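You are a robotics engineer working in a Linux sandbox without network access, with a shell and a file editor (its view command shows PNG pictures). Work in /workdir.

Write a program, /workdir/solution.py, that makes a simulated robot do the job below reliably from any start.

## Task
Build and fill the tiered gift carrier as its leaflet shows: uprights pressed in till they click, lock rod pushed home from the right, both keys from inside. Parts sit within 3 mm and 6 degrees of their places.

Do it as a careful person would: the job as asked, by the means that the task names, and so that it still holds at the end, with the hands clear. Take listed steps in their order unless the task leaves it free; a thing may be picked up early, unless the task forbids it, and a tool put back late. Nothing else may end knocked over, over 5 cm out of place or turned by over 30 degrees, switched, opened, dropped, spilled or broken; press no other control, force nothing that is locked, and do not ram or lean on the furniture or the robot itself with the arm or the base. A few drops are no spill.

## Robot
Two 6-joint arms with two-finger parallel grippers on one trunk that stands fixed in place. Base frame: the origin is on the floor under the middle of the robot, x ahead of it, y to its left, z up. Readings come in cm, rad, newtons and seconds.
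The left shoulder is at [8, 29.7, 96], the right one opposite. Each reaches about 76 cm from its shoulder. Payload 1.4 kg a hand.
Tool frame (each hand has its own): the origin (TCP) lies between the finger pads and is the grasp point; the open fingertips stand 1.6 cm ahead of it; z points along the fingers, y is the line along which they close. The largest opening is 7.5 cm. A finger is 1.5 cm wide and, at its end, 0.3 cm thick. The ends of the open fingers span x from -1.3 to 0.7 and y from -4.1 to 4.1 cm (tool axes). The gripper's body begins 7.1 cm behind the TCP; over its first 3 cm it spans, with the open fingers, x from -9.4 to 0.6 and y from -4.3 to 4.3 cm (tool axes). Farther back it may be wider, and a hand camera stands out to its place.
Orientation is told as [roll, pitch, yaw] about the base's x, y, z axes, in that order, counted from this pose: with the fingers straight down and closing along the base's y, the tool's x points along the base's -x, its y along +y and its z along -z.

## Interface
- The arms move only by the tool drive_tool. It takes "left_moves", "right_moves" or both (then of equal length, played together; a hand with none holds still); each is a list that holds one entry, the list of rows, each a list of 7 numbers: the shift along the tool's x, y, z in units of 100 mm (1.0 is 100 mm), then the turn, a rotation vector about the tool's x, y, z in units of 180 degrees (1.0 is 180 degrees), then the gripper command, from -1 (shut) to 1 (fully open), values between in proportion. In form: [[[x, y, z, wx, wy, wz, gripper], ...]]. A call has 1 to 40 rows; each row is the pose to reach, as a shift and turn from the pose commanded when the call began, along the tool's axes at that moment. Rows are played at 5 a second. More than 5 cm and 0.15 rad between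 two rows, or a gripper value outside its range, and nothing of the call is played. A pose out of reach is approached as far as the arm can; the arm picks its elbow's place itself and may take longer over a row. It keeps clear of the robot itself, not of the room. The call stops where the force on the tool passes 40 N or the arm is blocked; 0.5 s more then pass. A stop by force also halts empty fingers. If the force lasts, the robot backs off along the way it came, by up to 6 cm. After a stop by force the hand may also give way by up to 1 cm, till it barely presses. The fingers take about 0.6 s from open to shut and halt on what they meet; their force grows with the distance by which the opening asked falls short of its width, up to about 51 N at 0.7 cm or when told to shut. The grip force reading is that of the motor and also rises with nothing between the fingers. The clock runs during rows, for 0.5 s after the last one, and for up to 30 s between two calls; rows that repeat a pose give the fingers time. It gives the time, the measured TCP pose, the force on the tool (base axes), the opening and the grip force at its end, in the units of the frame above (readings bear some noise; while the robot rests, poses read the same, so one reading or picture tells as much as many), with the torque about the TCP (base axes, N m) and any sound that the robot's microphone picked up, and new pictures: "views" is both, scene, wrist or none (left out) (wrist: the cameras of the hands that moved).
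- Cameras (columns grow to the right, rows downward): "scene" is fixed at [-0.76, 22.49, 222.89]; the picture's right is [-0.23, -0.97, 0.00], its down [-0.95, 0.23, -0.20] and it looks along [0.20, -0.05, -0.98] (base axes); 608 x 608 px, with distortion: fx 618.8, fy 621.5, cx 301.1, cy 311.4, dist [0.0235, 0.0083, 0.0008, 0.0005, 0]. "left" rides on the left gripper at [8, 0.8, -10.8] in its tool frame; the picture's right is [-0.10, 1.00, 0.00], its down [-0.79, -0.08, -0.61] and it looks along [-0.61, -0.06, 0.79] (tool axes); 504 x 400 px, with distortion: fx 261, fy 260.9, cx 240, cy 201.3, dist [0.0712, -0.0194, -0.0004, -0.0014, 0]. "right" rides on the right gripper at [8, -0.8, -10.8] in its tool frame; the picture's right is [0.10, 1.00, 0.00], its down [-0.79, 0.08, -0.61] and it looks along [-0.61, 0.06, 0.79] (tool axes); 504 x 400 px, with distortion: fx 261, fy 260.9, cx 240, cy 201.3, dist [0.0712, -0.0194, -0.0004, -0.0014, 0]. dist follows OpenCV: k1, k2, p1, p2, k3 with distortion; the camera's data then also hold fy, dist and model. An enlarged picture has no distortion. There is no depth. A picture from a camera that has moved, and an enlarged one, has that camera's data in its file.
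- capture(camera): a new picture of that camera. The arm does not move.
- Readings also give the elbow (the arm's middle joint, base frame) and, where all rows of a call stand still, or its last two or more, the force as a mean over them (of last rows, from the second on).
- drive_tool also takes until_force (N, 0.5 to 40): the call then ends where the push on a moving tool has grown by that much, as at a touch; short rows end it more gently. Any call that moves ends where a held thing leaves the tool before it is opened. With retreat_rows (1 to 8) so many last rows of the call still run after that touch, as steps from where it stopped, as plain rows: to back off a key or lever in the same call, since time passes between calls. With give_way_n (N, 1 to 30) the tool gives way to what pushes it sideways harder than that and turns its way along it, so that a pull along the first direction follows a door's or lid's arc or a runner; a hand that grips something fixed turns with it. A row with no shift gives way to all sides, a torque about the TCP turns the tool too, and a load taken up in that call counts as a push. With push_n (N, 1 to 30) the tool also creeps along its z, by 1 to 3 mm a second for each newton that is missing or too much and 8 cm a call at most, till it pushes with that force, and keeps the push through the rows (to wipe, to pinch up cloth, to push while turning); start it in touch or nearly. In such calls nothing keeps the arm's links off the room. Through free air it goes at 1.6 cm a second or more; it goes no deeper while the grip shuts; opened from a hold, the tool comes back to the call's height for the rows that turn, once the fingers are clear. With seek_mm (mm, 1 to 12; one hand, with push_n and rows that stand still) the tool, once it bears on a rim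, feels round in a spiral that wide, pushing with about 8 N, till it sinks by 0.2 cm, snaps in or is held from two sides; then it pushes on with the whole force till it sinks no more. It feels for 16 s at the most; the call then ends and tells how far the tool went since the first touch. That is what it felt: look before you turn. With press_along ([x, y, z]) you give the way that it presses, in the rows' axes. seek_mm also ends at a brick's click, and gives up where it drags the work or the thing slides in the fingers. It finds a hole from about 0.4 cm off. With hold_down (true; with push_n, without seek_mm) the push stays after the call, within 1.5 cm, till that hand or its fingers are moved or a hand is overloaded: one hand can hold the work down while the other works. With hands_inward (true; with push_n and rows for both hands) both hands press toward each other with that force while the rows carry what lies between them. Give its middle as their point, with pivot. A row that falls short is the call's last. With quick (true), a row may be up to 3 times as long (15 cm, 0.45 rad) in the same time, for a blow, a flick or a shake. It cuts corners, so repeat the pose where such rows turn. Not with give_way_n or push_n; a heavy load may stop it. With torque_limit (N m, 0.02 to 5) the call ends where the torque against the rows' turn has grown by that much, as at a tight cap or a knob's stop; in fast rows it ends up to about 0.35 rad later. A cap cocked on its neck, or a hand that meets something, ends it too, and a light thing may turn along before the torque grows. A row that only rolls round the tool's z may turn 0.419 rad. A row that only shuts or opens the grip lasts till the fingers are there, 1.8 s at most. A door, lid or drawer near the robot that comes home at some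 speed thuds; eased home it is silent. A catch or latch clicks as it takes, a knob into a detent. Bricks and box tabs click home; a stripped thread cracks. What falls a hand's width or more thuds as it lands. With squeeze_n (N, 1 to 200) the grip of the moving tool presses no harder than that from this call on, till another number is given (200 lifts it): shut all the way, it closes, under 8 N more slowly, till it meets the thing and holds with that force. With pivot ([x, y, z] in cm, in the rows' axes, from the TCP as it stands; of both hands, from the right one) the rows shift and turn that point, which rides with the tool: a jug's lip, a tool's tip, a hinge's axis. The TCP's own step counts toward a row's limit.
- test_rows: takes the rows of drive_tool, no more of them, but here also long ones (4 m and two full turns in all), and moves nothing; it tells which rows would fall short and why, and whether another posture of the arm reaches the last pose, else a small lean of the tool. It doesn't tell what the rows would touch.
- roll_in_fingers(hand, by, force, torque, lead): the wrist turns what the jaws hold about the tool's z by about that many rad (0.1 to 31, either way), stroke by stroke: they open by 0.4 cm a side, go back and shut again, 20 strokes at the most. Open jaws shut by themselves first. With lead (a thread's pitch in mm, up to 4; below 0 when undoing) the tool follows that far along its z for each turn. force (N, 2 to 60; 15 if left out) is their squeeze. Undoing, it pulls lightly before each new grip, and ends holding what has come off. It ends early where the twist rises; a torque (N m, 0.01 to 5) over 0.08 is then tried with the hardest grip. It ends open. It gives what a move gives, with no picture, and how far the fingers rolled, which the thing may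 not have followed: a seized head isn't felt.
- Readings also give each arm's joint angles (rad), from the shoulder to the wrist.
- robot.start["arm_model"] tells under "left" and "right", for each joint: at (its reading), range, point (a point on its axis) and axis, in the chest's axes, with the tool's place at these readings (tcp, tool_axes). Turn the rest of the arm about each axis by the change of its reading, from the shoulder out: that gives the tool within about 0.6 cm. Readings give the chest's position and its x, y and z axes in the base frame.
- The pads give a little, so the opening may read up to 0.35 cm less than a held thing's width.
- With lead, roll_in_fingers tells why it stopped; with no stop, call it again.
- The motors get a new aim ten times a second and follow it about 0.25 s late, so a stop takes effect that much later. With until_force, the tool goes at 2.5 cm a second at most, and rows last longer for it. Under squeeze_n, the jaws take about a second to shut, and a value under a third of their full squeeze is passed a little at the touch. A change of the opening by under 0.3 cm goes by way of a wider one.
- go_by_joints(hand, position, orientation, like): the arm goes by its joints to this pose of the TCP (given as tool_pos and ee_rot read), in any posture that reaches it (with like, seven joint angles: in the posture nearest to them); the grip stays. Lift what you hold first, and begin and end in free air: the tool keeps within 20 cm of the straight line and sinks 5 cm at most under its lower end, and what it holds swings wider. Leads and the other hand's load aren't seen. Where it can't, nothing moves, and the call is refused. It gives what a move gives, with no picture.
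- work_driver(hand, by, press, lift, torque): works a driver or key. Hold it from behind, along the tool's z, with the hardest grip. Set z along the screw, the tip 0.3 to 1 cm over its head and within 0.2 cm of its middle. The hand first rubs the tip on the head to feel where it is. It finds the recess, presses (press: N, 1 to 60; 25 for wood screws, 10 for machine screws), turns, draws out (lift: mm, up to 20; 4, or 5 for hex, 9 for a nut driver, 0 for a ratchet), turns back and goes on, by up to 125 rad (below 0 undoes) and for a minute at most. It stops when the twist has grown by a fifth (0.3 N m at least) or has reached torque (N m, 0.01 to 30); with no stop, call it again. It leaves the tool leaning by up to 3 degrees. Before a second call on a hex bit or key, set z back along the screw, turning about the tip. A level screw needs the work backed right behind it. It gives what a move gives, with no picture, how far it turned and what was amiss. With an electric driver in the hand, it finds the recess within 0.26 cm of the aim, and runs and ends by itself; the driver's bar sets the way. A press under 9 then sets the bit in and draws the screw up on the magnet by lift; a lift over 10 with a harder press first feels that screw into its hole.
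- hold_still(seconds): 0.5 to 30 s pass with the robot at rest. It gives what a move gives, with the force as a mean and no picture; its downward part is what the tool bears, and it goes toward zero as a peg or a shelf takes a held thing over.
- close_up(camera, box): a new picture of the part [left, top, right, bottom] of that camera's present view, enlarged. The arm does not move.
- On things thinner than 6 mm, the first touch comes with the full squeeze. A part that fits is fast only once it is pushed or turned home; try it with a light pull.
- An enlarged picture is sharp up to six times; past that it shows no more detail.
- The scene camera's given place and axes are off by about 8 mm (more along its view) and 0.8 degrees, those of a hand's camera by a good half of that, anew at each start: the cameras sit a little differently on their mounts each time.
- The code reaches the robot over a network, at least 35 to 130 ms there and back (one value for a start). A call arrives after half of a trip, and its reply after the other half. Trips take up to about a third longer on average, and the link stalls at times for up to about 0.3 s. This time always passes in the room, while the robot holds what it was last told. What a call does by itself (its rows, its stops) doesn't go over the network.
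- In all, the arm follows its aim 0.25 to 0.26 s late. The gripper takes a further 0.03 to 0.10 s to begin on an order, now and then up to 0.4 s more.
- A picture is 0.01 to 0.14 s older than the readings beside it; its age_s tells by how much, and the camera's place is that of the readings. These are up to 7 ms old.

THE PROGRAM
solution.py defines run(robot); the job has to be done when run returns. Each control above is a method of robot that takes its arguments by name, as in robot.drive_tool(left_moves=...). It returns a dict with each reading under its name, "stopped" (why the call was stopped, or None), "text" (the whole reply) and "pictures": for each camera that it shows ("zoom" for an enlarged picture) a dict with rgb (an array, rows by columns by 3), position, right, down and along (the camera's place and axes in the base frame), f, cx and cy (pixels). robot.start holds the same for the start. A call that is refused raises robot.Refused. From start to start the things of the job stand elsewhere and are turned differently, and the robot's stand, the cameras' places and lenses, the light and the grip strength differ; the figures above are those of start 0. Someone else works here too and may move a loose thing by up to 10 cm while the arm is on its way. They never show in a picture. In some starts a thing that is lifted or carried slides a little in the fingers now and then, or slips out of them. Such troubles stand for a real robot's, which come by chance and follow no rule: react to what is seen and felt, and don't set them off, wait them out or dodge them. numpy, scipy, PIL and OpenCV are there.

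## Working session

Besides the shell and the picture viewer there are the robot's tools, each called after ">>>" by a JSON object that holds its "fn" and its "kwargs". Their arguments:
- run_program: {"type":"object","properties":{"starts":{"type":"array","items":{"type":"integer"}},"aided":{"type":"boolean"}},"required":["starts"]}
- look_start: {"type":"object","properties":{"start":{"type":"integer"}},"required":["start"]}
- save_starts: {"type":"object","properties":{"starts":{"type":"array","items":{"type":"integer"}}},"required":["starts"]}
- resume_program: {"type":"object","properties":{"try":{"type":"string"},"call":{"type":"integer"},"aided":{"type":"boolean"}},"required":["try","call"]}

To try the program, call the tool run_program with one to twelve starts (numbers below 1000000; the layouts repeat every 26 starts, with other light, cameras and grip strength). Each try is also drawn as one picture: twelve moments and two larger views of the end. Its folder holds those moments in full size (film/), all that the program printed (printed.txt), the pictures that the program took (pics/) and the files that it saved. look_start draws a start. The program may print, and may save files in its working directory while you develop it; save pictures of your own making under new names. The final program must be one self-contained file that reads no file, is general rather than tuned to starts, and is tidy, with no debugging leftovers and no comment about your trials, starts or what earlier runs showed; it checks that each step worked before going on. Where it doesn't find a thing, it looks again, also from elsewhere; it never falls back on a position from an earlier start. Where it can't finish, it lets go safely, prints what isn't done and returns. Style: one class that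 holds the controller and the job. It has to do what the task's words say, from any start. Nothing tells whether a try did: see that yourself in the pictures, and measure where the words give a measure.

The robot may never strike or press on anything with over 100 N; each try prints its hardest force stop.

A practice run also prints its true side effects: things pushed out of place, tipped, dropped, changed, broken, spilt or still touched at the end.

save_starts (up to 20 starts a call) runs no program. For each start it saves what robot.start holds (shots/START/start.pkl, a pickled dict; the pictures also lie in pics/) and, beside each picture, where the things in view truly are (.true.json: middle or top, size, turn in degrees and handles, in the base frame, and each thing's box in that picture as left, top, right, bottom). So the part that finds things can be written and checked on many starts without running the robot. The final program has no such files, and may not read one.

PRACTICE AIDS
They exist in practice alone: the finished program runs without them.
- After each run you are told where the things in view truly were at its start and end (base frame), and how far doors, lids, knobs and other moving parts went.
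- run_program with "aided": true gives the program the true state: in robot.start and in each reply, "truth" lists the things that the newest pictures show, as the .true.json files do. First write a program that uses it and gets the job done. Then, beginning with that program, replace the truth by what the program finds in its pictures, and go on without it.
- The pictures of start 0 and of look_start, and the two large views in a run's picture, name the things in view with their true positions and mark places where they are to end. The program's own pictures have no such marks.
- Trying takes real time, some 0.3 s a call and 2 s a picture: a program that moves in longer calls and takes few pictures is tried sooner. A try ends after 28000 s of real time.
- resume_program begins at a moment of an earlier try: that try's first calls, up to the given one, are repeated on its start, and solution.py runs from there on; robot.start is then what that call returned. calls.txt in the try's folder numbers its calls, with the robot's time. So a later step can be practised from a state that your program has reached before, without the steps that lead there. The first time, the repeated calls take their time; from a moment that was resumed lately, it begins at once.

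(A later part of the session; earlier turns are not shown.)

View /workdir/runs/049_start255/film.png

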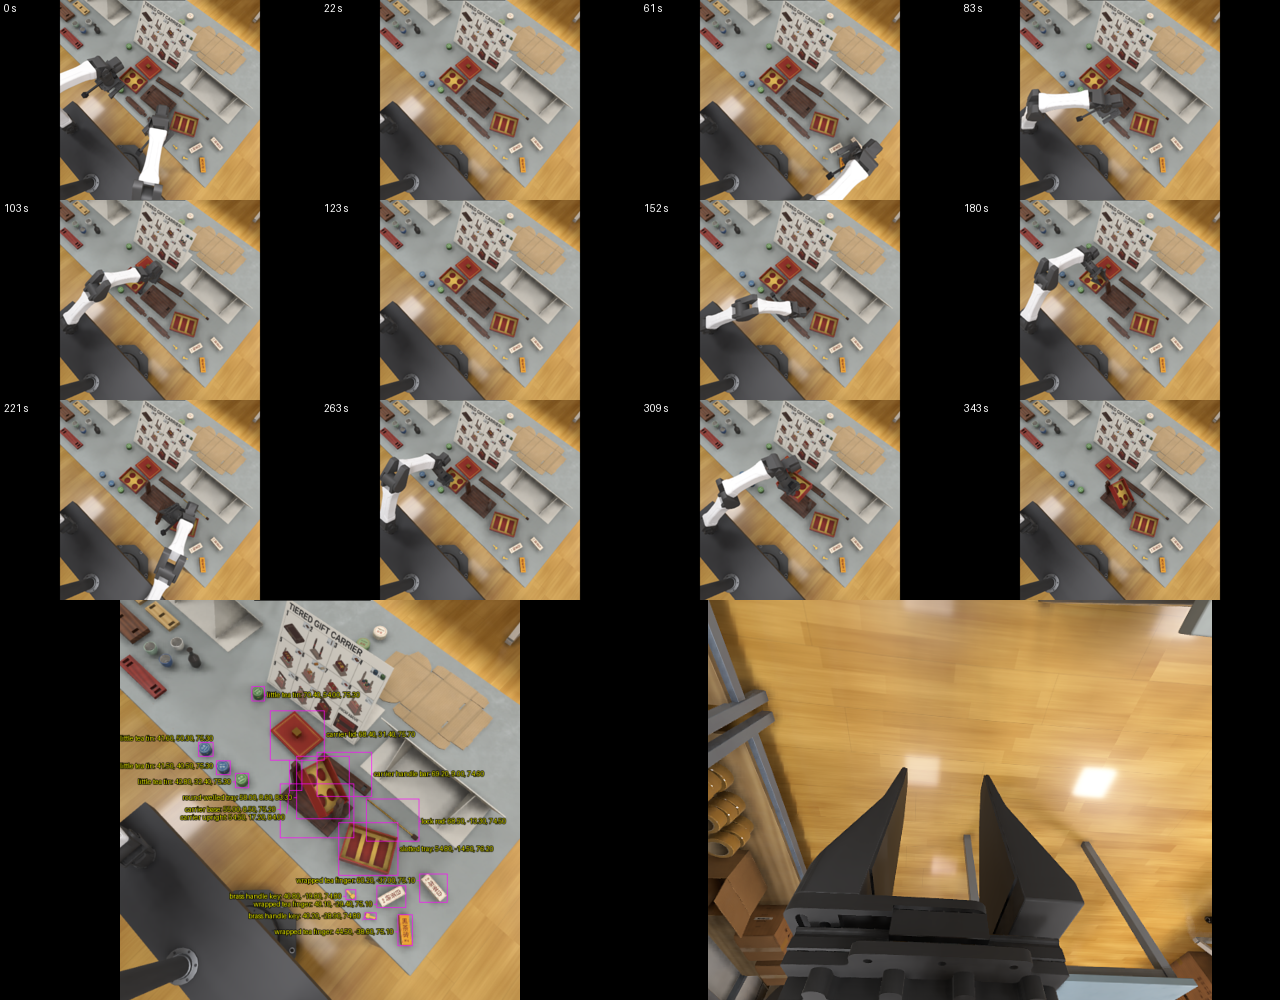

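```bash
cd /workdir && tail -n 75 runs/049_start255/calls.txt | cut -c1-200; ls runs/049_start255/pics | tail -20
```

```text
146 270.9 s close_up
147 278.1 s drive_tool
148 279.7 s drive_tool
149 279.7 s close_up
150 282.2 s drive_tool
151 282.2 s close_up
152 283.6 s close_up
153 284.8 s close_up
154 284.9 s close_up
155 285.0 s close_up
156 286.7 s drive_tool
157 286.8 s close_up
158 287.8 s close_up
159 288.8 s close_up
160 288.8 s close_up
161 288.9 s close_up
162 290.7 s drive_tool
163 290.7 s close_up
164 291.9 s close_up
165 293.2 s close_up
166 293.3 s close_up
167 293.4 s close_up
168 295.1 s drive_tool
169 295.2 s close_up
170 296.3 s close_up
171 297.4 s close_up
172 297.5 s close_up
173 297.6 s close_up
174 298.6 s close_up
175 299.8 s close_up
176 300.9 s close_up
177 300.9 s close_up
178 301.0 s close_up
179 302.0 s close_up
180 303.2 s close_up
181 304.3 s close_up
182 304.4 s close_up
183 304.4 s close_up
184 305.5 s close_up
185 306.5 s close_up
186 307.6 s close_up
187 307.6 s close_up
188 307.7 s close_up
189 308.8 s close_up
190 309.8 s close_up
191 311.1 s close_up
192 311.2 s close_up
193 311.3 s close_up
194 312.3 s close_up
195 313.5 s close_up
196 314.4 s close_up
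197 314.5 s close_up
198 314.5 s close_up
199 315.4 s close_up
200 316.5 s close_up
201 317.6 s close_up
202 317.7 s close_up
203 317.8 s close_up
204 318.8 s close_up
205 319.9 s close_up
206 321.0 s close_up
207 321.1 s close_up
208 321.2 s close_up
209 323.2 s drive_tool
210 324.2 s drive_tool
211 325.3 s drive_tool
212 326.5 s drive_tool
213 327.2 s drive_tool
214 328.0 s drive_tool
215 328.8 s drive_tool
216 329.7 s drive_tool
217 331.1 s drive_tool
218 336.1 s drive_tool
219 340.7 s drive_tool
220 342.8 s drive_tool
229_zoom.json
229_zoom.png
230_zoom.json
230_zoom.png
231_zoom.json
231_zoom.png
232_zoom.json
232_zoom.png
233_zoom.json
233_zoom.png
234_zoom.json
234_zoom.png
235_zoom.json
235_zoom.png
236_zoom.json
236_zoom.png
237_zoom.json
237_zoom.png
238_zoom.json
238_zoom.png
```

```bash
cd /workdir && cat src/i_plan.py
```

```text
    # ------------------------------------------------------------ planning how to hold a part

    def make_leg(self, part, grips, frames, offsets, costs, spare, back, leans=(0,)):
        """Each grip with the part at each of the frames: the tool poses on the way there, and each hand's costs."""
        tools = np.array(frames)[None] @ np.array([grip.tool for grip in grips])[:, None]
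        widths = np.array([[grip.width] for grip in grips])
        costs = np.hstack([costs + np.zeros(tools.shape[:2]) + ((widths + 1.5) * lean) ** 2 * 6 for lean in leans])
        tools = np.hstack([leaned(tools, widths, lean) for lean in leans])
        tools = np.stack([pose(offset) @ tools for offset in [0 * Z, *offsets]] + [tools @ pose(-Z * back)], axis=2)
        room = np.array([joint_room(hand.arm, tools).min(-1) for hand in self.hands])
        level, outline = tools[:, :, 0, 2], np.vstack([shape.hull for shape in (*self.jaws, self.palm)])
        lowest = (level[..., :3] @ outline.T).min(-1) + level[..., 3] - widths / 2 * np.abs(level[..., 1])
        cost = np.where((room > 0.07) & (costs < 7) & (lowest > self.height() - 0.3), cramp(room), np.inf) + costs
        return Record(part=part, grips=grips, frames=list(frames) * len(leans), tools=tools, cost=cost, spare=spare,
                      checked=np.zeros(cost.shape, bool),
                      obstacles=self.bodies(other for other in self.parts if other is not part) + self.trunk)

    def check(self, leg, index):
        """Add what the clearances and the arm's errors cost for one way to hold the part."""
        hand, grip, least = self.hands[index[0]], leg.grips[index[1]], 9.0
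        tools, own, beyond = leg.tools[index[1:]], [(leg.part.shape, leg.frames[index[2]])], 0.0
        for number, tool in enumerate(tools):
            movers = self.gripper(tool, grip.width + 2 * leg.spare)
            least = min(least, gap_between(movers, leg.obstacles), gap_between(movers, own) + 0.3 if number == 0 else 9)
            if least < 0.15:
                break
            body, arm = skins(movers), self.arm_bodies(hand, joint_angles(hand.arm, tool))[1:]
            body = body[np.linalg.norm(body - tool[:3, 3], axis=1) > 4.5]
            arm_gap = gap_between(arm, leg.obstacles[:-len(self.trunk)])
            least = min(least, self.free_gaps(body).min() - 0.3, arm_gap - 0.9)
            beyond = max(beyond, -0.3 - self.free_gaps(skins(arm[1:])).min())
        extra = np.inf
        if least >= 0.15 and beyond < 2:
            readings = [self.reading_for(hand, tool) for tool in tools]
            true, read = joint_room(hand.arm, np.array([tools, readings])).min(1)
            if read > 0.015:
                extra = 2 * max(0.0, 0.7 - least) ** 2 / least + 12 * beyond ** 2 + max(0.0, cramp(read) - cramp(true))
        leg.checked[index], leg.cost[index] = True, leg.cost[index] + extra

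    def grip_costs(self, part, grips):
        """For each hand and grip; those like one that has failed cost more."""
        costs = np.array([[grip.cost for grip in grips]] * 2)
        for hand, tool in part.failed:
            angles = np.array([apart(tool, grip.tool)[1] for grip in grips])
            costs[int(hand is self.hands[1])] += 0.4 + 2 * np.exp(-(angles / 0.25) ** 2)
        return costs

    def best_of(self, leg, costs=0.0, only=None):
        """The cheapest way to do a single leg, with any hand or only one: the hand, its pose and the part's."""
        costs = costs + np.array([[0 if only is None or only is hand else np.inf] for hand in self.hands])
        for _ in range(1500):
            totals = leg.cost + costs[..., None]
            index = np.unravel_index(totals.argmin(), totals.shape)
            if not np.isfinite(totals[index]):
                break
            if leg.checked[index]:
                return self.hands[index[0]], leg.tools[index[1:]][0], leg.frames[index[2]]
            self.check(leg, index)
        raise Setback('no hand gets there')

    def cheapest(self, legs):
        """The cheapest way from the first leg to the last; at each between, the part is set down and gripped anew."""
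        pick, *stages, place = legs
        part, grips = pick.part, self.grip_costs(pick.part, pick.grips)
        for _ in range(5000):
            held, lying = [pick.cost.min(-1) + grips], []
            for stage in stages:
                lying.append((held[-1][..., None] + stage.cost).min((0, 1)))
                held.append((stage.cost + lying[-1]).min(-1) + grips)
            totals = held.pop() + place.cost.min(-1)
            if not np.isfinite(totals.min()):
                break
            way = np.unravel_index(totals.argmin(), totals.shape)
            uses = [(place, (*way, place.cost[way].argmin()))]
            for stage in stages[::-1]:
                spot, later = (stage.cost[way] + lying.pop()).argmin(), way
                way = np.unravel_index((held.pop() + stage.cost[..., spot]).argmin(), totals.shape)
                uses = [(stage, (*way, spot)), (stage, (*later, spot))] + uses
            start, (leg, end) = (*way, pick.cost[way].argmin()), uses[0]
            waiting = [(leg, index) for leg, index in [(pick, start), *uses[::-1]] if not leg.checked[index]]
            if not waiting:
                return Record(part=part, cost=totals.min(), hand=self.hands[way[0]], grip=pick.grips[way[1]],
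                              pick=pick.tools[start[1:]][0], goal=leg.frames[end[2]], path=None,
                              astray=part.parent is self.base)
            self.check(*waiting[0])
        return None

    def places(self, part, step):
        """The poses, in the base's frame, in which the part may be let go, and their costs."""
        places = [(step.place @ twin, 0.0) for twin in part.kind.twins]
        if part.name == 'key':
            places = [(step.place @ pose((-short, 0, 0.06), turn(Y * 2 * DEG)), short ** 2) for short in (0.9, 1.3)]
        if part.name in ('finger', 'tin') and step.place[0, 3]:
            for lean in (7 * DEG, 12 * DEG):
                rise = part.shape.hull[:, 0].max() * math.sin(lean)
                tipped = pose(Z * rise, turn(-Y * lean * np.sign(step.place[0, 3])))
                places += [(step.place @ tipped @ twin, 40 * lean ** 2) for twin in part.kind.twins]
        return places

    def stages(self, part, rest, farthest, count):
        """Free spots on the table where the part could be set down; it costs if it may overhang."""
        low, high = self.area
        free = np.ones(GRID.shape[:2], np.uint8)
        for shape, frame in self.bodies(other for other in self.parts if other is not part):
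            cv2.fillConvexPoly(free, cv2.convexHull(cells(apply(frame, shape.hull))), 0)
        spots = self.random.uniform((*(low + 2), 0), (farthest, high[1], 2 * math.pi), (100 * count, 3))
        outline = np.unique(apply(rest, part.shape.skin)[:, :2].round(), axis=0)
        points = spots[:, None, :2] + outline @ Rotation.from_rotvec(-spots[:, 2:] * Z).as_matrix()[:, :2, :2]
        columns, rows = np.clip(cells(points), 0, np.array(free.shape[::-1]) - 1).T
        gaps = cv2.distanceTransform(free, cv2.DIST_L2, 3)[rows, columns].min(0) * CELL
        fitting = np.flatnonzero((gaps > 1.5) & (points < high + 3).all((1, 2)))[:count]
        return [(flat(*spots[k, :2], self.height(), spots[k, 2]) @ rest, 0.2 * np.maximum(low - points[k], 0).max())
                for k in fitting]

    def pick_leg(self, part, grips):
        self.stands.least = skins(self.bodies([part]))[:, 0].max() + 1
        frames = [self.pose_of(part) @ twin for twin in part.kind.twins[:None if part.kind.even else 1]]
        return self.make_leg(part, grips, frames, [Z * 2.5], 0.0, 0.5, 5.0, part.kind.leans)

    def stage_leg(self, part, grips, rests, farthest=50):
        spots = [spot for rest in rests for spot in self.stages(part, rest, farthest, max(200 // len(rests), 50))]
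        if not spots:
            raise Setback('there is no free spot on the table')
        frames, costs = zip(*spots)
        tipped = np.array([frame[2] - rest_of(part.kind, frame)[2] for frame in frames])
        falls = tipped @ np.r_[part.shape.middle, 1] - self.height()
        costs = 1.5 + 2.2 * (np.abs(tipped[:, :3]).max(1) > 0.05) + falls ** 4 + costs
        return self.make_leg(part, grips, frames, [Z * 2.5], costs, 0.5, 5.0)

    def upset(self, part):
        return part.parent is self.table and rest_of(part.kind, self.pose_of(part)) is not part.kind.rest

    def righting(self, part):
        """How to begin turning a fallen part the right way up; it may be let go a little short of a quarter turn."""
        flips, tips = part.kind.flips, [turn(part.kind.topple * axis) for axis in (0 * X, X, -X, Y, -Y)]
        rests = [resting(part.shape.points, tip @ rest[:3, :3]) for rest in part.kind.rests for tip in tips]
        pick = self.pick_leg(part, flips)
        stage, goal = self.stage_leg(part, flips, rests[5:]), self.stage_leg(part, flips, rests[:5])
        plans = (self.cheapest([pick, *[stage] * hops, goal]) for hops in range(4))
        return next((plan for plan in plans if plan), None)

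    def plan(self, part, step, patient=True):
        """How to take a part in along a path to its place, or to a spot from which another grip can."""
        base, grips = self.site(step), part.kind.grips
        if self.upset(part):
            return self.righting(part)
        frames, costs = zip(*self.places(part, step))
        path = [offset + (step.place[:3, 3] - frames[0][:3, 3]) * (1, 1, 0) for offset in step.path]
        offsets = [base[:3, :3] @ offset for offset in path]
        offsets += [offsets[0] * share for share in (0.25, 0.5, 0.75) if np.linalg.norm(offsets[0]) > 8]
        pick = self.pick_leg(part, grips)
        place = self.make_leg(part, grips, [base @ frame for frame in frames], offsets, np.array(costs), 0.3, 0.0)
        best = self.cheapest([pick, place])
        if best:
            best.path = [shifted(inverse(base) @ best.goal, offset) for offset in path + [0 * Z]]
        if best is None or best.cost > 6 and patient:
            with suppress(Setback):
                stage = self.stage_leg(part, grips, [part.kind.rest])
                for hops in (1, 2, 3):
                    if hops == 1 or best is None or best.cost > 6 * hops:
                        plan = self.cheapest([pick, *[stage] * hops, place])
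                        best = plan if best is None or plan and plan.cost < best.cost else best
        return best

    def foresight(self, part):
        """How to move a part that the standing carrier would put out of reach; None if there is no need or no way."""
        carrier = [(self.kinds[step.kind].shape, self.pose_of(self.base) @ step.place)
                   for step in self.steps if step.kind in ('upright', *TIERS)]
        now, later = (self.pick_leg(part, part.kind.grips) for _ in range(2))
        later.obstacles = carrier + self.trunk
        easy, hard = self.cheapest([now, now]), self.cheapest([later, later])
        if easy is None or hard and hard.cost < easy.cost + 10:
            return None
        stage = self.stage_leg(part, part.kind.grips, [part.kind.rest], self.middle(part)[0] - 2)
        stage.obstacles = carrier + stage.obstacles
        return self.cheapest([now, stage])

    def keeps_apart(self, hand, tool):
        """Whether the arm, with its tool there, is well away from the other arm."""
        points = skins(self.gripper(tool, 7.5) + self.arm_bodies(hand, joint_angles(hand.arm, tool))[1:])
        return gap_to(points, self.robot_bodies(self.other(hand)), 6.0).min() > 5

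    def vantage(self, hand, part, twists, spot=None):
        """A pose of the tool, well clear of everything, from which its camera tells these freedoms of a part.

        The camera looks at the whole part, or at one spot of it.
        """
        frame = self.pose_of(part)
        middle, distance = (self.middle(part), 17 + part.shape.radius) if spot is None else (spot, 24)
        lead = pose(-EYE - distance * unit((-0.45, 0, 1)))
        tools = [flat(*middle, heading * DEG) @ pose(rotation=turn(-Y * tilt * DEG) @ DOWN) @ lead
                 for heading in range(0, 360, 20) for tilt in (-10, 5, 20, 35)]
        tools = [tool for tool in tools if joint_room(hand.arm, tool) > 0.1 and self.keeps_apart(hand, tool)]
        if not tools:
            raise Setback('no hand gets there')
        costs = [[4 * self.blur(hand, tool, part, twists) + 0.5 * apart(tool, self.pose_of(hand))[1]] for tool in tools]
        views = [Record(tool=inverse(frame) @ tool, width=5.0) for tool in tools]
        leg = self.make_leg(part, views, [frame], [X, -X, Y, -Y, -Z], np.array(costs), 0.5, 0.0)
        return self.best_of(leg, only=hand)[1]

    def fence(self):
        """The parts as they are laid out tell where there is table; a stand rises just behind them, on either side."""
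        if self.base.known:
            laid_out = [self.base] + [part for part in self.parts if part.credit > 0.75 and part.name != 'key']
            points, (x, y, _) = skins(self.bodies(laid_out)), self.middle(self.base)
            left, right = (points[side * (points[:, 1] - y - 8) > 0, 0].max(initial=x + 14) + 4 for side in (1, -1))
            self.stands = Record(split=y + 8, left=left, right=right, least=0.0)
            self.area = points[:, :2].min(0), points[:, :2].max(0)

    def site(self, step):
        """The base's frame, as the part that bears this step's part has it."""
        return self.pose_of(step.support.part) @ inverse(step.support.seat) if step.support else self.pose_of(self.base)

    def suits(self, part, step):
        taken = any(other.part is part for other in self.steps)
        return part.name == step.kind and step.colours in (None, part.colours) and not taken

    def choose(self, step, patient):
        """The best plan among the loose parts that would do for a step."""
        parts = [part for part in self.known() if self.suits(part, step)]
        astray = [part for part in parts if part.parent is self.base]
        plans = [plan for plan in (self.plan(part, step, patient) for part in astray or parts) if plan]
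        if not plans:
            raise Setback('no hand can take it there' if parts else 'it is not found')
        return min(plans, key=lambda plan: plan.cost)
```

```bash
cd /workdir && sed -n 1,268p src/j_job.py
```

```text
    # ------------------------------------------------------------ keeping track of the parts

    def lost(self):
        return [part for part in self.parts if not part.known]

    def around(self, part, margin=3.0):
        return apply(self.pose_of(part), corners(part.shape.hull.min(0) - margin, part.shape.hull.max(0) + margin))

    def review(self, views):
        """Forget each loose part that is missing in the view that should show most of it; then look for the lost."""
        loose, scores = [part for part in self.known() if part.parent is self.table and part is not self.base], []
        for view in views:
            self.study(view)
            scores.append([(part.amount, part.match) for part in loose])
        for part, (amount, match) in zip(loose, map(max, zip(*scores))):
            if amount > 15 and match < 0.75:
                part.known, part.credit = match > 0.35, min(part.credit, 0.72)
        self.find(views)

    def overview(self):
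        for hand in self.hands:
            if not hand.load:
                self.park(hand)
        if self.base.known:
            for _ in range(2):
                self.look(self.scene, self.around(self.base, 12), self.base, (4, 4, 0), (0, 0, 12))
        self.review([self.picture(self.scene, ring((45, y, self.height()), Z, 30)) for y in (-42, 0, 42)])

    def scan(self, x, y):
        """Look down on the table from high above this spot."""
        hand = self.hands[int(y < 0)]
        spot = flat(x, y, self.height() + 22, math.atan2(y - 30 * hand.side, x) / 2)
        tools = np.array([spot @ pose(rotation=turn(-Y * tilt * DEG) @ DOWN) for tilt in range(0, 41, 10)])
        with suppress(Setback):
            self.park(self.other(hand))
            self.travel(hand, tools[np.minimum(joint_room(hand.arm, tools), 0.1).argmax()], 7.5)
            self.review([self.picture(hand.camera)])

    def close_view(self, part, margin):
        """A picture of a loose part: from a hand if one gets there, or else from above."""
        hand = self.hands[int(self.middle(part)[1] < 0)]
        try:
            self.park(self.other(hand))
            self.travel(hand, self.vantage(hand, part, freedom(pose(self.middle(part)), 0.1, 1)), 7.5)
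            return self.picture(hand.camera, self.around(part, margin))
        except Setback:
            return self.picture(self.scene, self.around(part, 12))

    def guesses(self, part, view):
        """For each way that a part can rest, its best sighting near where it is thought to be: (credit, pose, view)."""
        others, screens, best = [other for other in self.parts if other is not part], self.screens([part]), []
        colours = without(view, colour_map(view, self.height()), self.bodies(others))
        for rest in part.kind.rests:
            near = [(worth, frame, view) for worth, frame in
                    sightings(view, colours, part.kind, rest, part.colours, self.height(), screens)
                    if np.linalg.norm(apply(frame, part.shape.middle) - self.middle(part)) < 1 + part.shape.radius]
            best.append(max([(FAINT, None, view)] + near, key=lambda guess: guess[0]))
        return best

    def identify(self, part):
        """Find out which way up and which way round a part lies, from above and from close by together."""
        for hand in self.hands:
            self.park(hand)
        above = self.guesses(part, self.picture(self.scene, self.around(part, 4)))
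        close = self.guesses(part, view := self.close_view(part, 4))
        pair = max(zip(above, close), key=lambda pair: pair[0][0] + pair[1][0])
        worth, frame, source = max(pair, key=lambda guess: guess[0])
        if worth > FAINT:
            self.lay(part, frame, 0.5, 4, source.camera)
        self.study(view)
        part.known, part.unsure = worth > FAINT or part.match > 0.6, False

    def search_table(self):
        """Look for the lost parts from ever farther off the places where they were seen last."""
        spots = [(x, y) for x in (30, 46) for y in (-52, -36, -20, -6, 6, 20, 36, 52)]
        while spots and self.lost():
            last = self.pose_of(self.lost()[0])[:2, 3]
            spots.sort(key=lambda spot: np.linalg.norm(last - spot))
            self.scan(*spots.pop(0))

    def search_carrier(self, step, part):
        """Look for a lost part around its place, where it may lie askew or on a rim."""
        place = self.site(step) @ step.place
        self.attach(part, self.base, place, 0.5, 5)
        part.known = False
        for hand in self.hands:
            self.park(hand)
        self.study(above := self.picture(self.scene, self.around(part, 6)))
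        self.study(close := self.close_view(part, 5))
        before, others, fits = (self.state, self.doubt), self.screens([part]), []
        for offset in self.random.normal((0, 0, 0.5, 0, 0, 0), (0.9, 0.9, 0.2, 0.05, 0.05, 0.1), (24, 6)):
            self.state, self.doubt = before[0].copy(), before[1].copy()
            self.attach(part, self.base, place @ screw(offset), (0.5, 0.5, 0.3), 5)
            for view in (close, above):
                self.see(view, [part], 0.3)
            frame = self.pose_of(part)
            if apart(frame, place)[0] < 2.5:
                worth = np.dot((0.7, 0.3), [by_edges(view, part.shape, frame, others) for view in (close, above)])
                fits.append((worth, frame))
        worth, frame = max(fits, key=lambda entry: entry[0], default=(0.0, place))
        self.state, self.doubt = before
        self.attach(part, self.base, frame, 0.15, 1.5)
        part.known = worth > 0.65

    def survey(self):
        for hand in self.hands:
            self.sight_jaws(hand)
        self.overview()
        self.fence()
        for y in (-30, -5, 30, 5):
            self.scan(38, y)
        self.fence()
        for part in sorted(self.parts, key=lambda part: -self.middle(part)[1]):
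            if part.known and part.credit < SURE:
                self.review([self.close_view(part, 7)])
        self.search_table()
        if not self.base.known:
            raise Setback('the base is not found')
        self.base.credit, self.surveyed = 1.0, True
        self.fence()

    # ------------------------------------------------------------ taking and letting go

    def reach_for(self, plan):
        """Bring the open jaws around a part, looking on the way; tell how the part will sit in them."""
        part, hand = plan.part, plan.hand
        planned = self.pose_of(part)
        hold = inverse(planned) @ plan.pick
        self.park(self.other(hand))
        self.travel(hand, plan.pick @ pose(-5 * Z), min(7.5, plan.grip.width + 1.0))
        self.loosen(part, pose(self.middle(part)), (0.2, 0.2, 0), (0, 0, 2))
        spots, views = [(other, self.middle(other)) for other in self.known()], [self.picture(hand.camera)]
        self.review(views if part.failed else views + [self.picture(self.scene, ring(self.middle(part), Z, 20))])
        if any(not other.known or np.linalg.norm(self.middle(other) - spot) > 2 for other, spot in spots):
            raise Setback('something has been moved')
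        for back in (2.0, 0.5):
            self.look(hand.camera, self.around(part), part, (0.5, 0.5, 0), (0, 0, 7))
            part.known = part.match > 0.5
            if not part.known or apart(planned @ hold, self.pose_of(part) @ hold)[0] > 1.5:
                raise Setback('it has been moved')
            if gap_between(self.gripper(self.pose_of(part) @ hold, hand.opening), self.obstacles(hand, part)) < 0:
                raise Setback('something lies in the way')
            unloaded = hand.force[2]
            self.glide(hand, self.pose_of(part) @ hold @ pose(-back * Z), 1.0)
        self.close_in(hand, self.pose_of(part) @ hold, 0.12, TIP * Z, tries=5)
        for _ in range(6):
            if hand.force[2] > unloaded + 5:
                self.aim_at(hand, shifted(hand.aim, 0.12 * Z))
        miss = apply(inverse(self.pose_of(hand)) @ self.pose_of(part) @ hold, TIP * Z) - TIP * Z
        return pose(miss * (1, 0, 1)) @ inverse(plan.grip.tool)

    def take(self, plan):
        """Grip a part and, if it lies on the table, lift it."""
        part, hand, width = plan.part, plan.hand, plan.grip.width
        seat, lying = self.reach_for(plan), part.parent is self.table
        try:
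            self.set_jaws(hand, 0.0, squeeze_n=part.kind.squeeze)
            if not max(0.15, width - 0.6) < hand.opening < width + 0.4:
                raise Setback('the jaws have not closed on it as they should')
        except Setback:
            self.unsettle(part, (0.5, 0.5, 0), (0, 0, 8))
            part.known = part.unsure = lying
            self.set_jaws(hand, min(7.5, max(width, hand.opening) + 1.0))
            raise
        tool = self.pose_of(hand)
        self.attach(part, hand, tool @ seat, (0.12, 0.06, 0.12), (1.5, 3, 1.5), tool)
        self.forget(hand.haze, 1.0)
        hand.load, hand.width = part, width
        if lying:
            self.glide(hand, shifted(tool, 3 * Z), 1.0)
            self.check_load(hand)

    def holds(self, hand):
        """Whether the load is still there. Slack jaws are given the time to shut."""
        if hand.load and hand.squeeze < 3:
            self.note(self.call('hold_still', seconds=1.5))
        return hand.load is not None and hand.opening > max(0.15, hand.width - 0.6)

    def check_grip(self, hand):
        if not self.holds(hand):
            raise Setback('it has slipped from the jaws')

    def check_load(self, hand):
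        """Make sure of the load, and of how it sits in the jaws."""
        self.check_grip(hand)
        self.look(hand.camera, self.around(hand.load), hand.load)
        if hand.load.match < 0.4:
            raise Setback('it has shifted in the jaws')

    def withdraw(self, hand, distance=4.0):
        """Take the hand off the work along the freest of a few straight ways."""
        tool, obstacles = self.pose_of(hand), self.obstacles(hand)

        def worth(way):
            tools = np.array([shifted(tool, way * distance * share) for share in (0.12, 0.25, 0.5, 0.75, 1)])
            gaps = [gap_between(self.gripper(other, hand.opening), obstacles) for other in tools]
            return min(gaps) + 0.05 * sum(gaps) - (joint_room(hand.arm, tools).min() < 0.02)

        self.glide(hand, shifted(tool, distance * max((-tool[:3, 2], Z, unit(Z - tool[:3, 2])), key=worth)), 1.0)

    def let_go(self, hand, parent, frame, shifts=0.15, turns=1.5):
        part, hand.load = hand.load, None
        self.attach(part, parent, frame, shifts, turns)
        self.set_jaws(hand, hand.width + 0.7)
        self.withdraw(hand)

    def drop_off(self, hand):
        """The last resort: lower the load where it is, till it rests on something, and let go."""
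        part = hand.load
        depth = apply(self.pose_of(part), part.shape.hull)[:, 2].min() - self.height()
        with suppress(Setback):
            self.advance(hand, shifted(self.pose_of(hand), -depth * Z), -Z, searches=0)
        self.let_go(hand, self.table, self.pose_of(part), 0.5, 6)

    def set_down(self, hand, frame):
        """Lay the load on the table."""
        part = hand.load
        self.travel(hand, self.tool_for(hand, shifted(frame, 2.5 * Z)))
        self.look(hand.camera, None, part)
        self.advance(hand, self.tool_for(hand, shifted(frame, -0.1 * Z)), -Z, searches=0)
        self.let_go(hand, self.table, frame)
        self.lay(part, frame, 0.3, 3, hand.camera)
        self.look(hand.camera, self.around(part), part, (0.7, 0.7, 0), (0, 0, 10))

    def put_away(self, hand):
        """Lay the load on any free spot that this grip allows."""
        part, frame = hand.load, self.pose_of(hand.load)
        grip = Record(tool=inverse(frame) @ self.pose_of(hand), width=hand.width)
        leg = self.stage_leg(part, [grip], part.kind.rests)
        leg.cost += [0.02 * apart(spot, frame)[0] + 4 * (rest_of(part.kind, spot) is not part.kind.rest)
                     for spot in leg.frames]
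        self.set_down(hand, self.best_of(leg, only=hand)[2])

    def recover(self):
        """After a setback: free the hands and find out where everything is."""
        for hand in self.hands:
            with suppress(Setback):
                self.ease(hand)
            with suppress(Setback):
                if hand.load and not self.holds(hand):
                    self.attach(hand.load, self.table, self.pose_of(hand.load), 1, 5)
                    hand.load.known, hand.load = False, None
                    self.set_jaws(hand, hand.width + 0.7)
            with suppress(Setback):
                if self.path_gaps(hand, [self.posture(hand)], self.obstacles(hand))[0] < 1.5:
                    self.withdraw(hand)
        self.overview()
        for hand in self.hands:
            if hand.load:
                self.put_away(hand)
                self.overview()
        self.search_table()

    # ------------------------------------------------------------ fitting a part

    def tool_for(self, hand, frame):
        """The pose of the tool at which its load has this one."""
        return frame @ inverse(self.pose_of(hand.load)) @ self.pose_of(hand)

    def wiggle(self, hand, way, radius):
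        """Lead the command out across the way and back in again, in two turns of a spiral."""
        aside, shares = np.linalg.svd(way[None])[2][1:], np.linspace(0, 1, 21)[1:, None]
        angles = 2 * math.pi * (2 * shares + self.random.random())
        offsets = radius * np.sin(math.pi * shares ** 0.7) * np.c_[np.cos(angles), np.sin(angles)] @ aside
        self.play(hand, [shifted(hand.aim, offset) for offset in offsets])

    def advance(self, hand, tool, way, point=(0, 0, 0), slack=0.15, enough=0.3, searches=5):
```

```bash
cd /workdir && sed -n 440,700p src/j_job.py
```

```text
            self.let_go(hand, self.base, self.pose_of(hand.load), 0.4, 4)

    def freedoms(self, step):
        """The ways in which a part may miss its place: a frame, and shifts along and turns about its axes."""
        shape = step.part.shape
        frame = self.site(step) @ step.place @ pose(shape.middle)
        if step.part.kind.pushes:
            return frame, (0.3, 0.03, 0.01), (0, 0, 3 * (step.kind == 'key'))
        return frame, 0.3, np.array([20, 20, 20 * (step.kind != 'tin')]) / shape.radius

    def examine(self, hand, step):
        """Find out afresh how a part sits in its place; tell whether the pictures show it."""
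        part, scores = step.part, np.zeros(2)
        for camera in (hand.camera, self.scene):
            view = self.picture(camera, self.around(part))
            self.study(view, self.base, (0.5, 0.5, 0), (0, 0, 2))
            if camera is hand.camera:
                self.loosen(part, *self.freedoms(step))
            self.see(view, [part])
            scores += self.agreement([part])
        return scores[0] >= 0.5 * scores[1]

    def misfit(self, step):
        """How far a part's middle is from its place, how far its highest corner is above it, and how it is turned."""
        shape, error = step.part.shape, inverse(self.site(step)) @ self.pose_of(step.part)
        rise = (apply(error, shape.hull) - apply(step.seat, shape.hull))[:, 2].max()
        return apply(error, shape.middle) - apply(step.seat, shape.middle), rise, turn_of(error @ inverse(step.seat))[2]

    def nudge(self, hand, start, end, way, press, aside):
        """Push with the fingertips from one pose to another and on to a stop, bear to one side, and come back."""
        self.close_in(hand, shifted(start, -0.6 * way), 0.15, TIP * Z, way)
        free = hand.aim
        self.feel(hand, start, way, press, 0.5 * (end[:3, 3] - start[:3, 3]) @ way)
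        self.feel(hand, end, way, press, 1.2)
        if np.linalg.norm(aside) > 0.2:
            self.aim_at(hand, shifted(hand.aim, aside), 0.3)
        self.aim_at(hand, free, 0.8)

    def push_home(self, step):
        """Push a part to its stop with the tips of the shut jaws; a key is squared up against its upright as well."""
        part, site = step.part, self.site(step)
        way = site[:3, :3] @ unit(-step.path[-1] * (1, 1, 0))
        frames = [site @ step.place @ twin for twin in part.kind.twins]
        leg = self.make_leg(part, part.kind.pushes, frames, [0.3 * way, -2 * way, 2 * Z - 2 * way], 0.0, 0.0, 0.0)
        parked = [[0.5 * (apart(self.pose_of(hand), site)[0] > 40)] for hand in self.hands]
        hand, tool, frame = self.best_of(leg, self.grip_costs(part, part.kind.pushes) + parked)
        part.failed.append((hand, inverse(frame) @ tool))
        tool = inverse(site) @ tool
        back = part.shape.middle + inverse(site @ step.seat)[:3, :3] @ -way * part.shape.radius
        self.park(self.other(hand))
        self.travel(hand, shifted(site @ tool, 2 * Z - 2 * way), 0.0)
        for press in (0.9, 1.2, 1.2, 1.4, 1.4):
            self.examine(hand, step)
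            (offset, _, yaw), site = self.misfit(step), self.site(step)
            if press > 1 and abs(offset[0]) < 0.15 and abs(yaw) < 3 * DEG:
                break
            start = shifted(site @ tool, apply(self.pose_of(part), back) - apply(site @ step.seat, back))
            self.nudge(hand, start, site @ tool, way, press, np.clip(9 * yaw, -0.9, 0.9) * np.cross(Z, way))
            self.attach(part, self.base, site @ step.seat, 0.04, 0.3)
            self.shaken(hand)
        self.withdraw(hand)

    def confirm(self, step):
        """See from a good viewpoint that a part sits in its place, unless it has clicked in."""
        part = step.part
        hand = min(self.hands, key=lambda hand: apart(self.pose_of(hand), self.pose_of(part))[0])
        if step.kind != 'upright':
            with suppress(Setback):
                self.travel(hand, self.vantage(hand, part, freedom(*self.freedoms(step))), 6.0)
            shown = self.examine(hand, step) or step.kind == 'rod'
            offset, rise, yaw = self.misfit(step)
            if part.kind.pushes and shown:
                if abs(offset[0]) > 0.28 or abs(yaw) > 5.5 * DEG:
                    raise Setback('it is not home')
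            elif not shown or np.linalg.norm(offset[:2]) > 0.6 or rise > 0.5:
                step.part, part.known = None, shown
                raise Setback('it does not sit in its place')
        shift, swing = part.kind.play
        self.attach(part, self.base, self.site(step) @ step.seat, (shift, shift, 0.03), (0.2, 0.2, swing))
        if step.kind == 'upright':
            for camera in (hand.camera, self.scene):
                self.look(camera, self.around(part), self.base)
        step.done = True

    # ------------------------------------------------------------ the job

    def carry_out(self, plan, step=None):
        part, upset = plan.part, self.upset(plan.part)
        try:
            self.take(plan)
            self.insert(plan, step) if plan.path else self.set_down(plan.hand, plan.goal)
        except Setback:
            part.failed.append((plan.hand, plan.grip.tool))
            raise
        part.unsure = upset and rest_of(part.kind, plan.goal) is part.kind.rest

    def bring_forward(self):
        """Parts behind the carrier that would get out of reach are first laid where a hand can take them later."""
        for part in self.known():
            for _ in range(3 * (self.middle(part)[0] > self.middle(self.base)[0] + 8)):
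                try:
                    if part.known and (plan := self.foresight(part)):
                        self.carry_out(plan)
                    break
                except Setback as trouble:
                    print(f'bringing the {part.name} forward: {trouble}')
                    with suppress(Setback):
                        self.recover()

    def attempt(self, step):
        missing = [part for part in self.lost() if self.suits(part, step)
                   and np.linalg.norm((self.middle(part) - self.middle(self.base))[:2]) < 14]
        if missing and step.part is None:
            self.search_carrier(step, missing[0])
        for number in range(8):
            if step.part is None:
                for part in self.known():
                    if part.unsure:
                        self.identify(part)
                self.carry_out(self.choose(step, number == 0), step)
        if step.part is None:
            raise Setback('no grip serves')
        if step.part.kind.pushes:
            self.push_home(step)
        self.confirm(step)

    def do(self, step):
        for number in range(12):
            try:
                if number or self.lost():
                    self.recover()
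                return self.attempt(step)
            except Setback as trouble:
                print(f'{step.name}: {trouble}')
        raise Setback(f'the {step.name} could not be fitted')

    def finish(self):
        """Leave the hands empty and clear of the work."""
        for way_out in (self.put_away, self.put_away, self.drop_off):
            for hand in self.hands:
                with suppress(Setback):
                    if hand.load:
                        way_out(hand)
        for hand in self.hands * 3:
            try:
                self.park(hand)
            except Setback:
                with suppress(Setback):
                    self.withdraw(hand)

    def build(self):
        try:
            self.survey()
            self.bring_forward()
            for step in self.steps:
                self.do(step)
        except Setback as trouble:
            print(f'Stopped: {trouble}')
        self.finish()
        missing = [step.name for step in self.steps if not step.done]
        print('Not done: ' + ', '.join(missing) if missing else 'The carrier is built.')


def run(robot):
    CarrierBuilder(robot).build()
```

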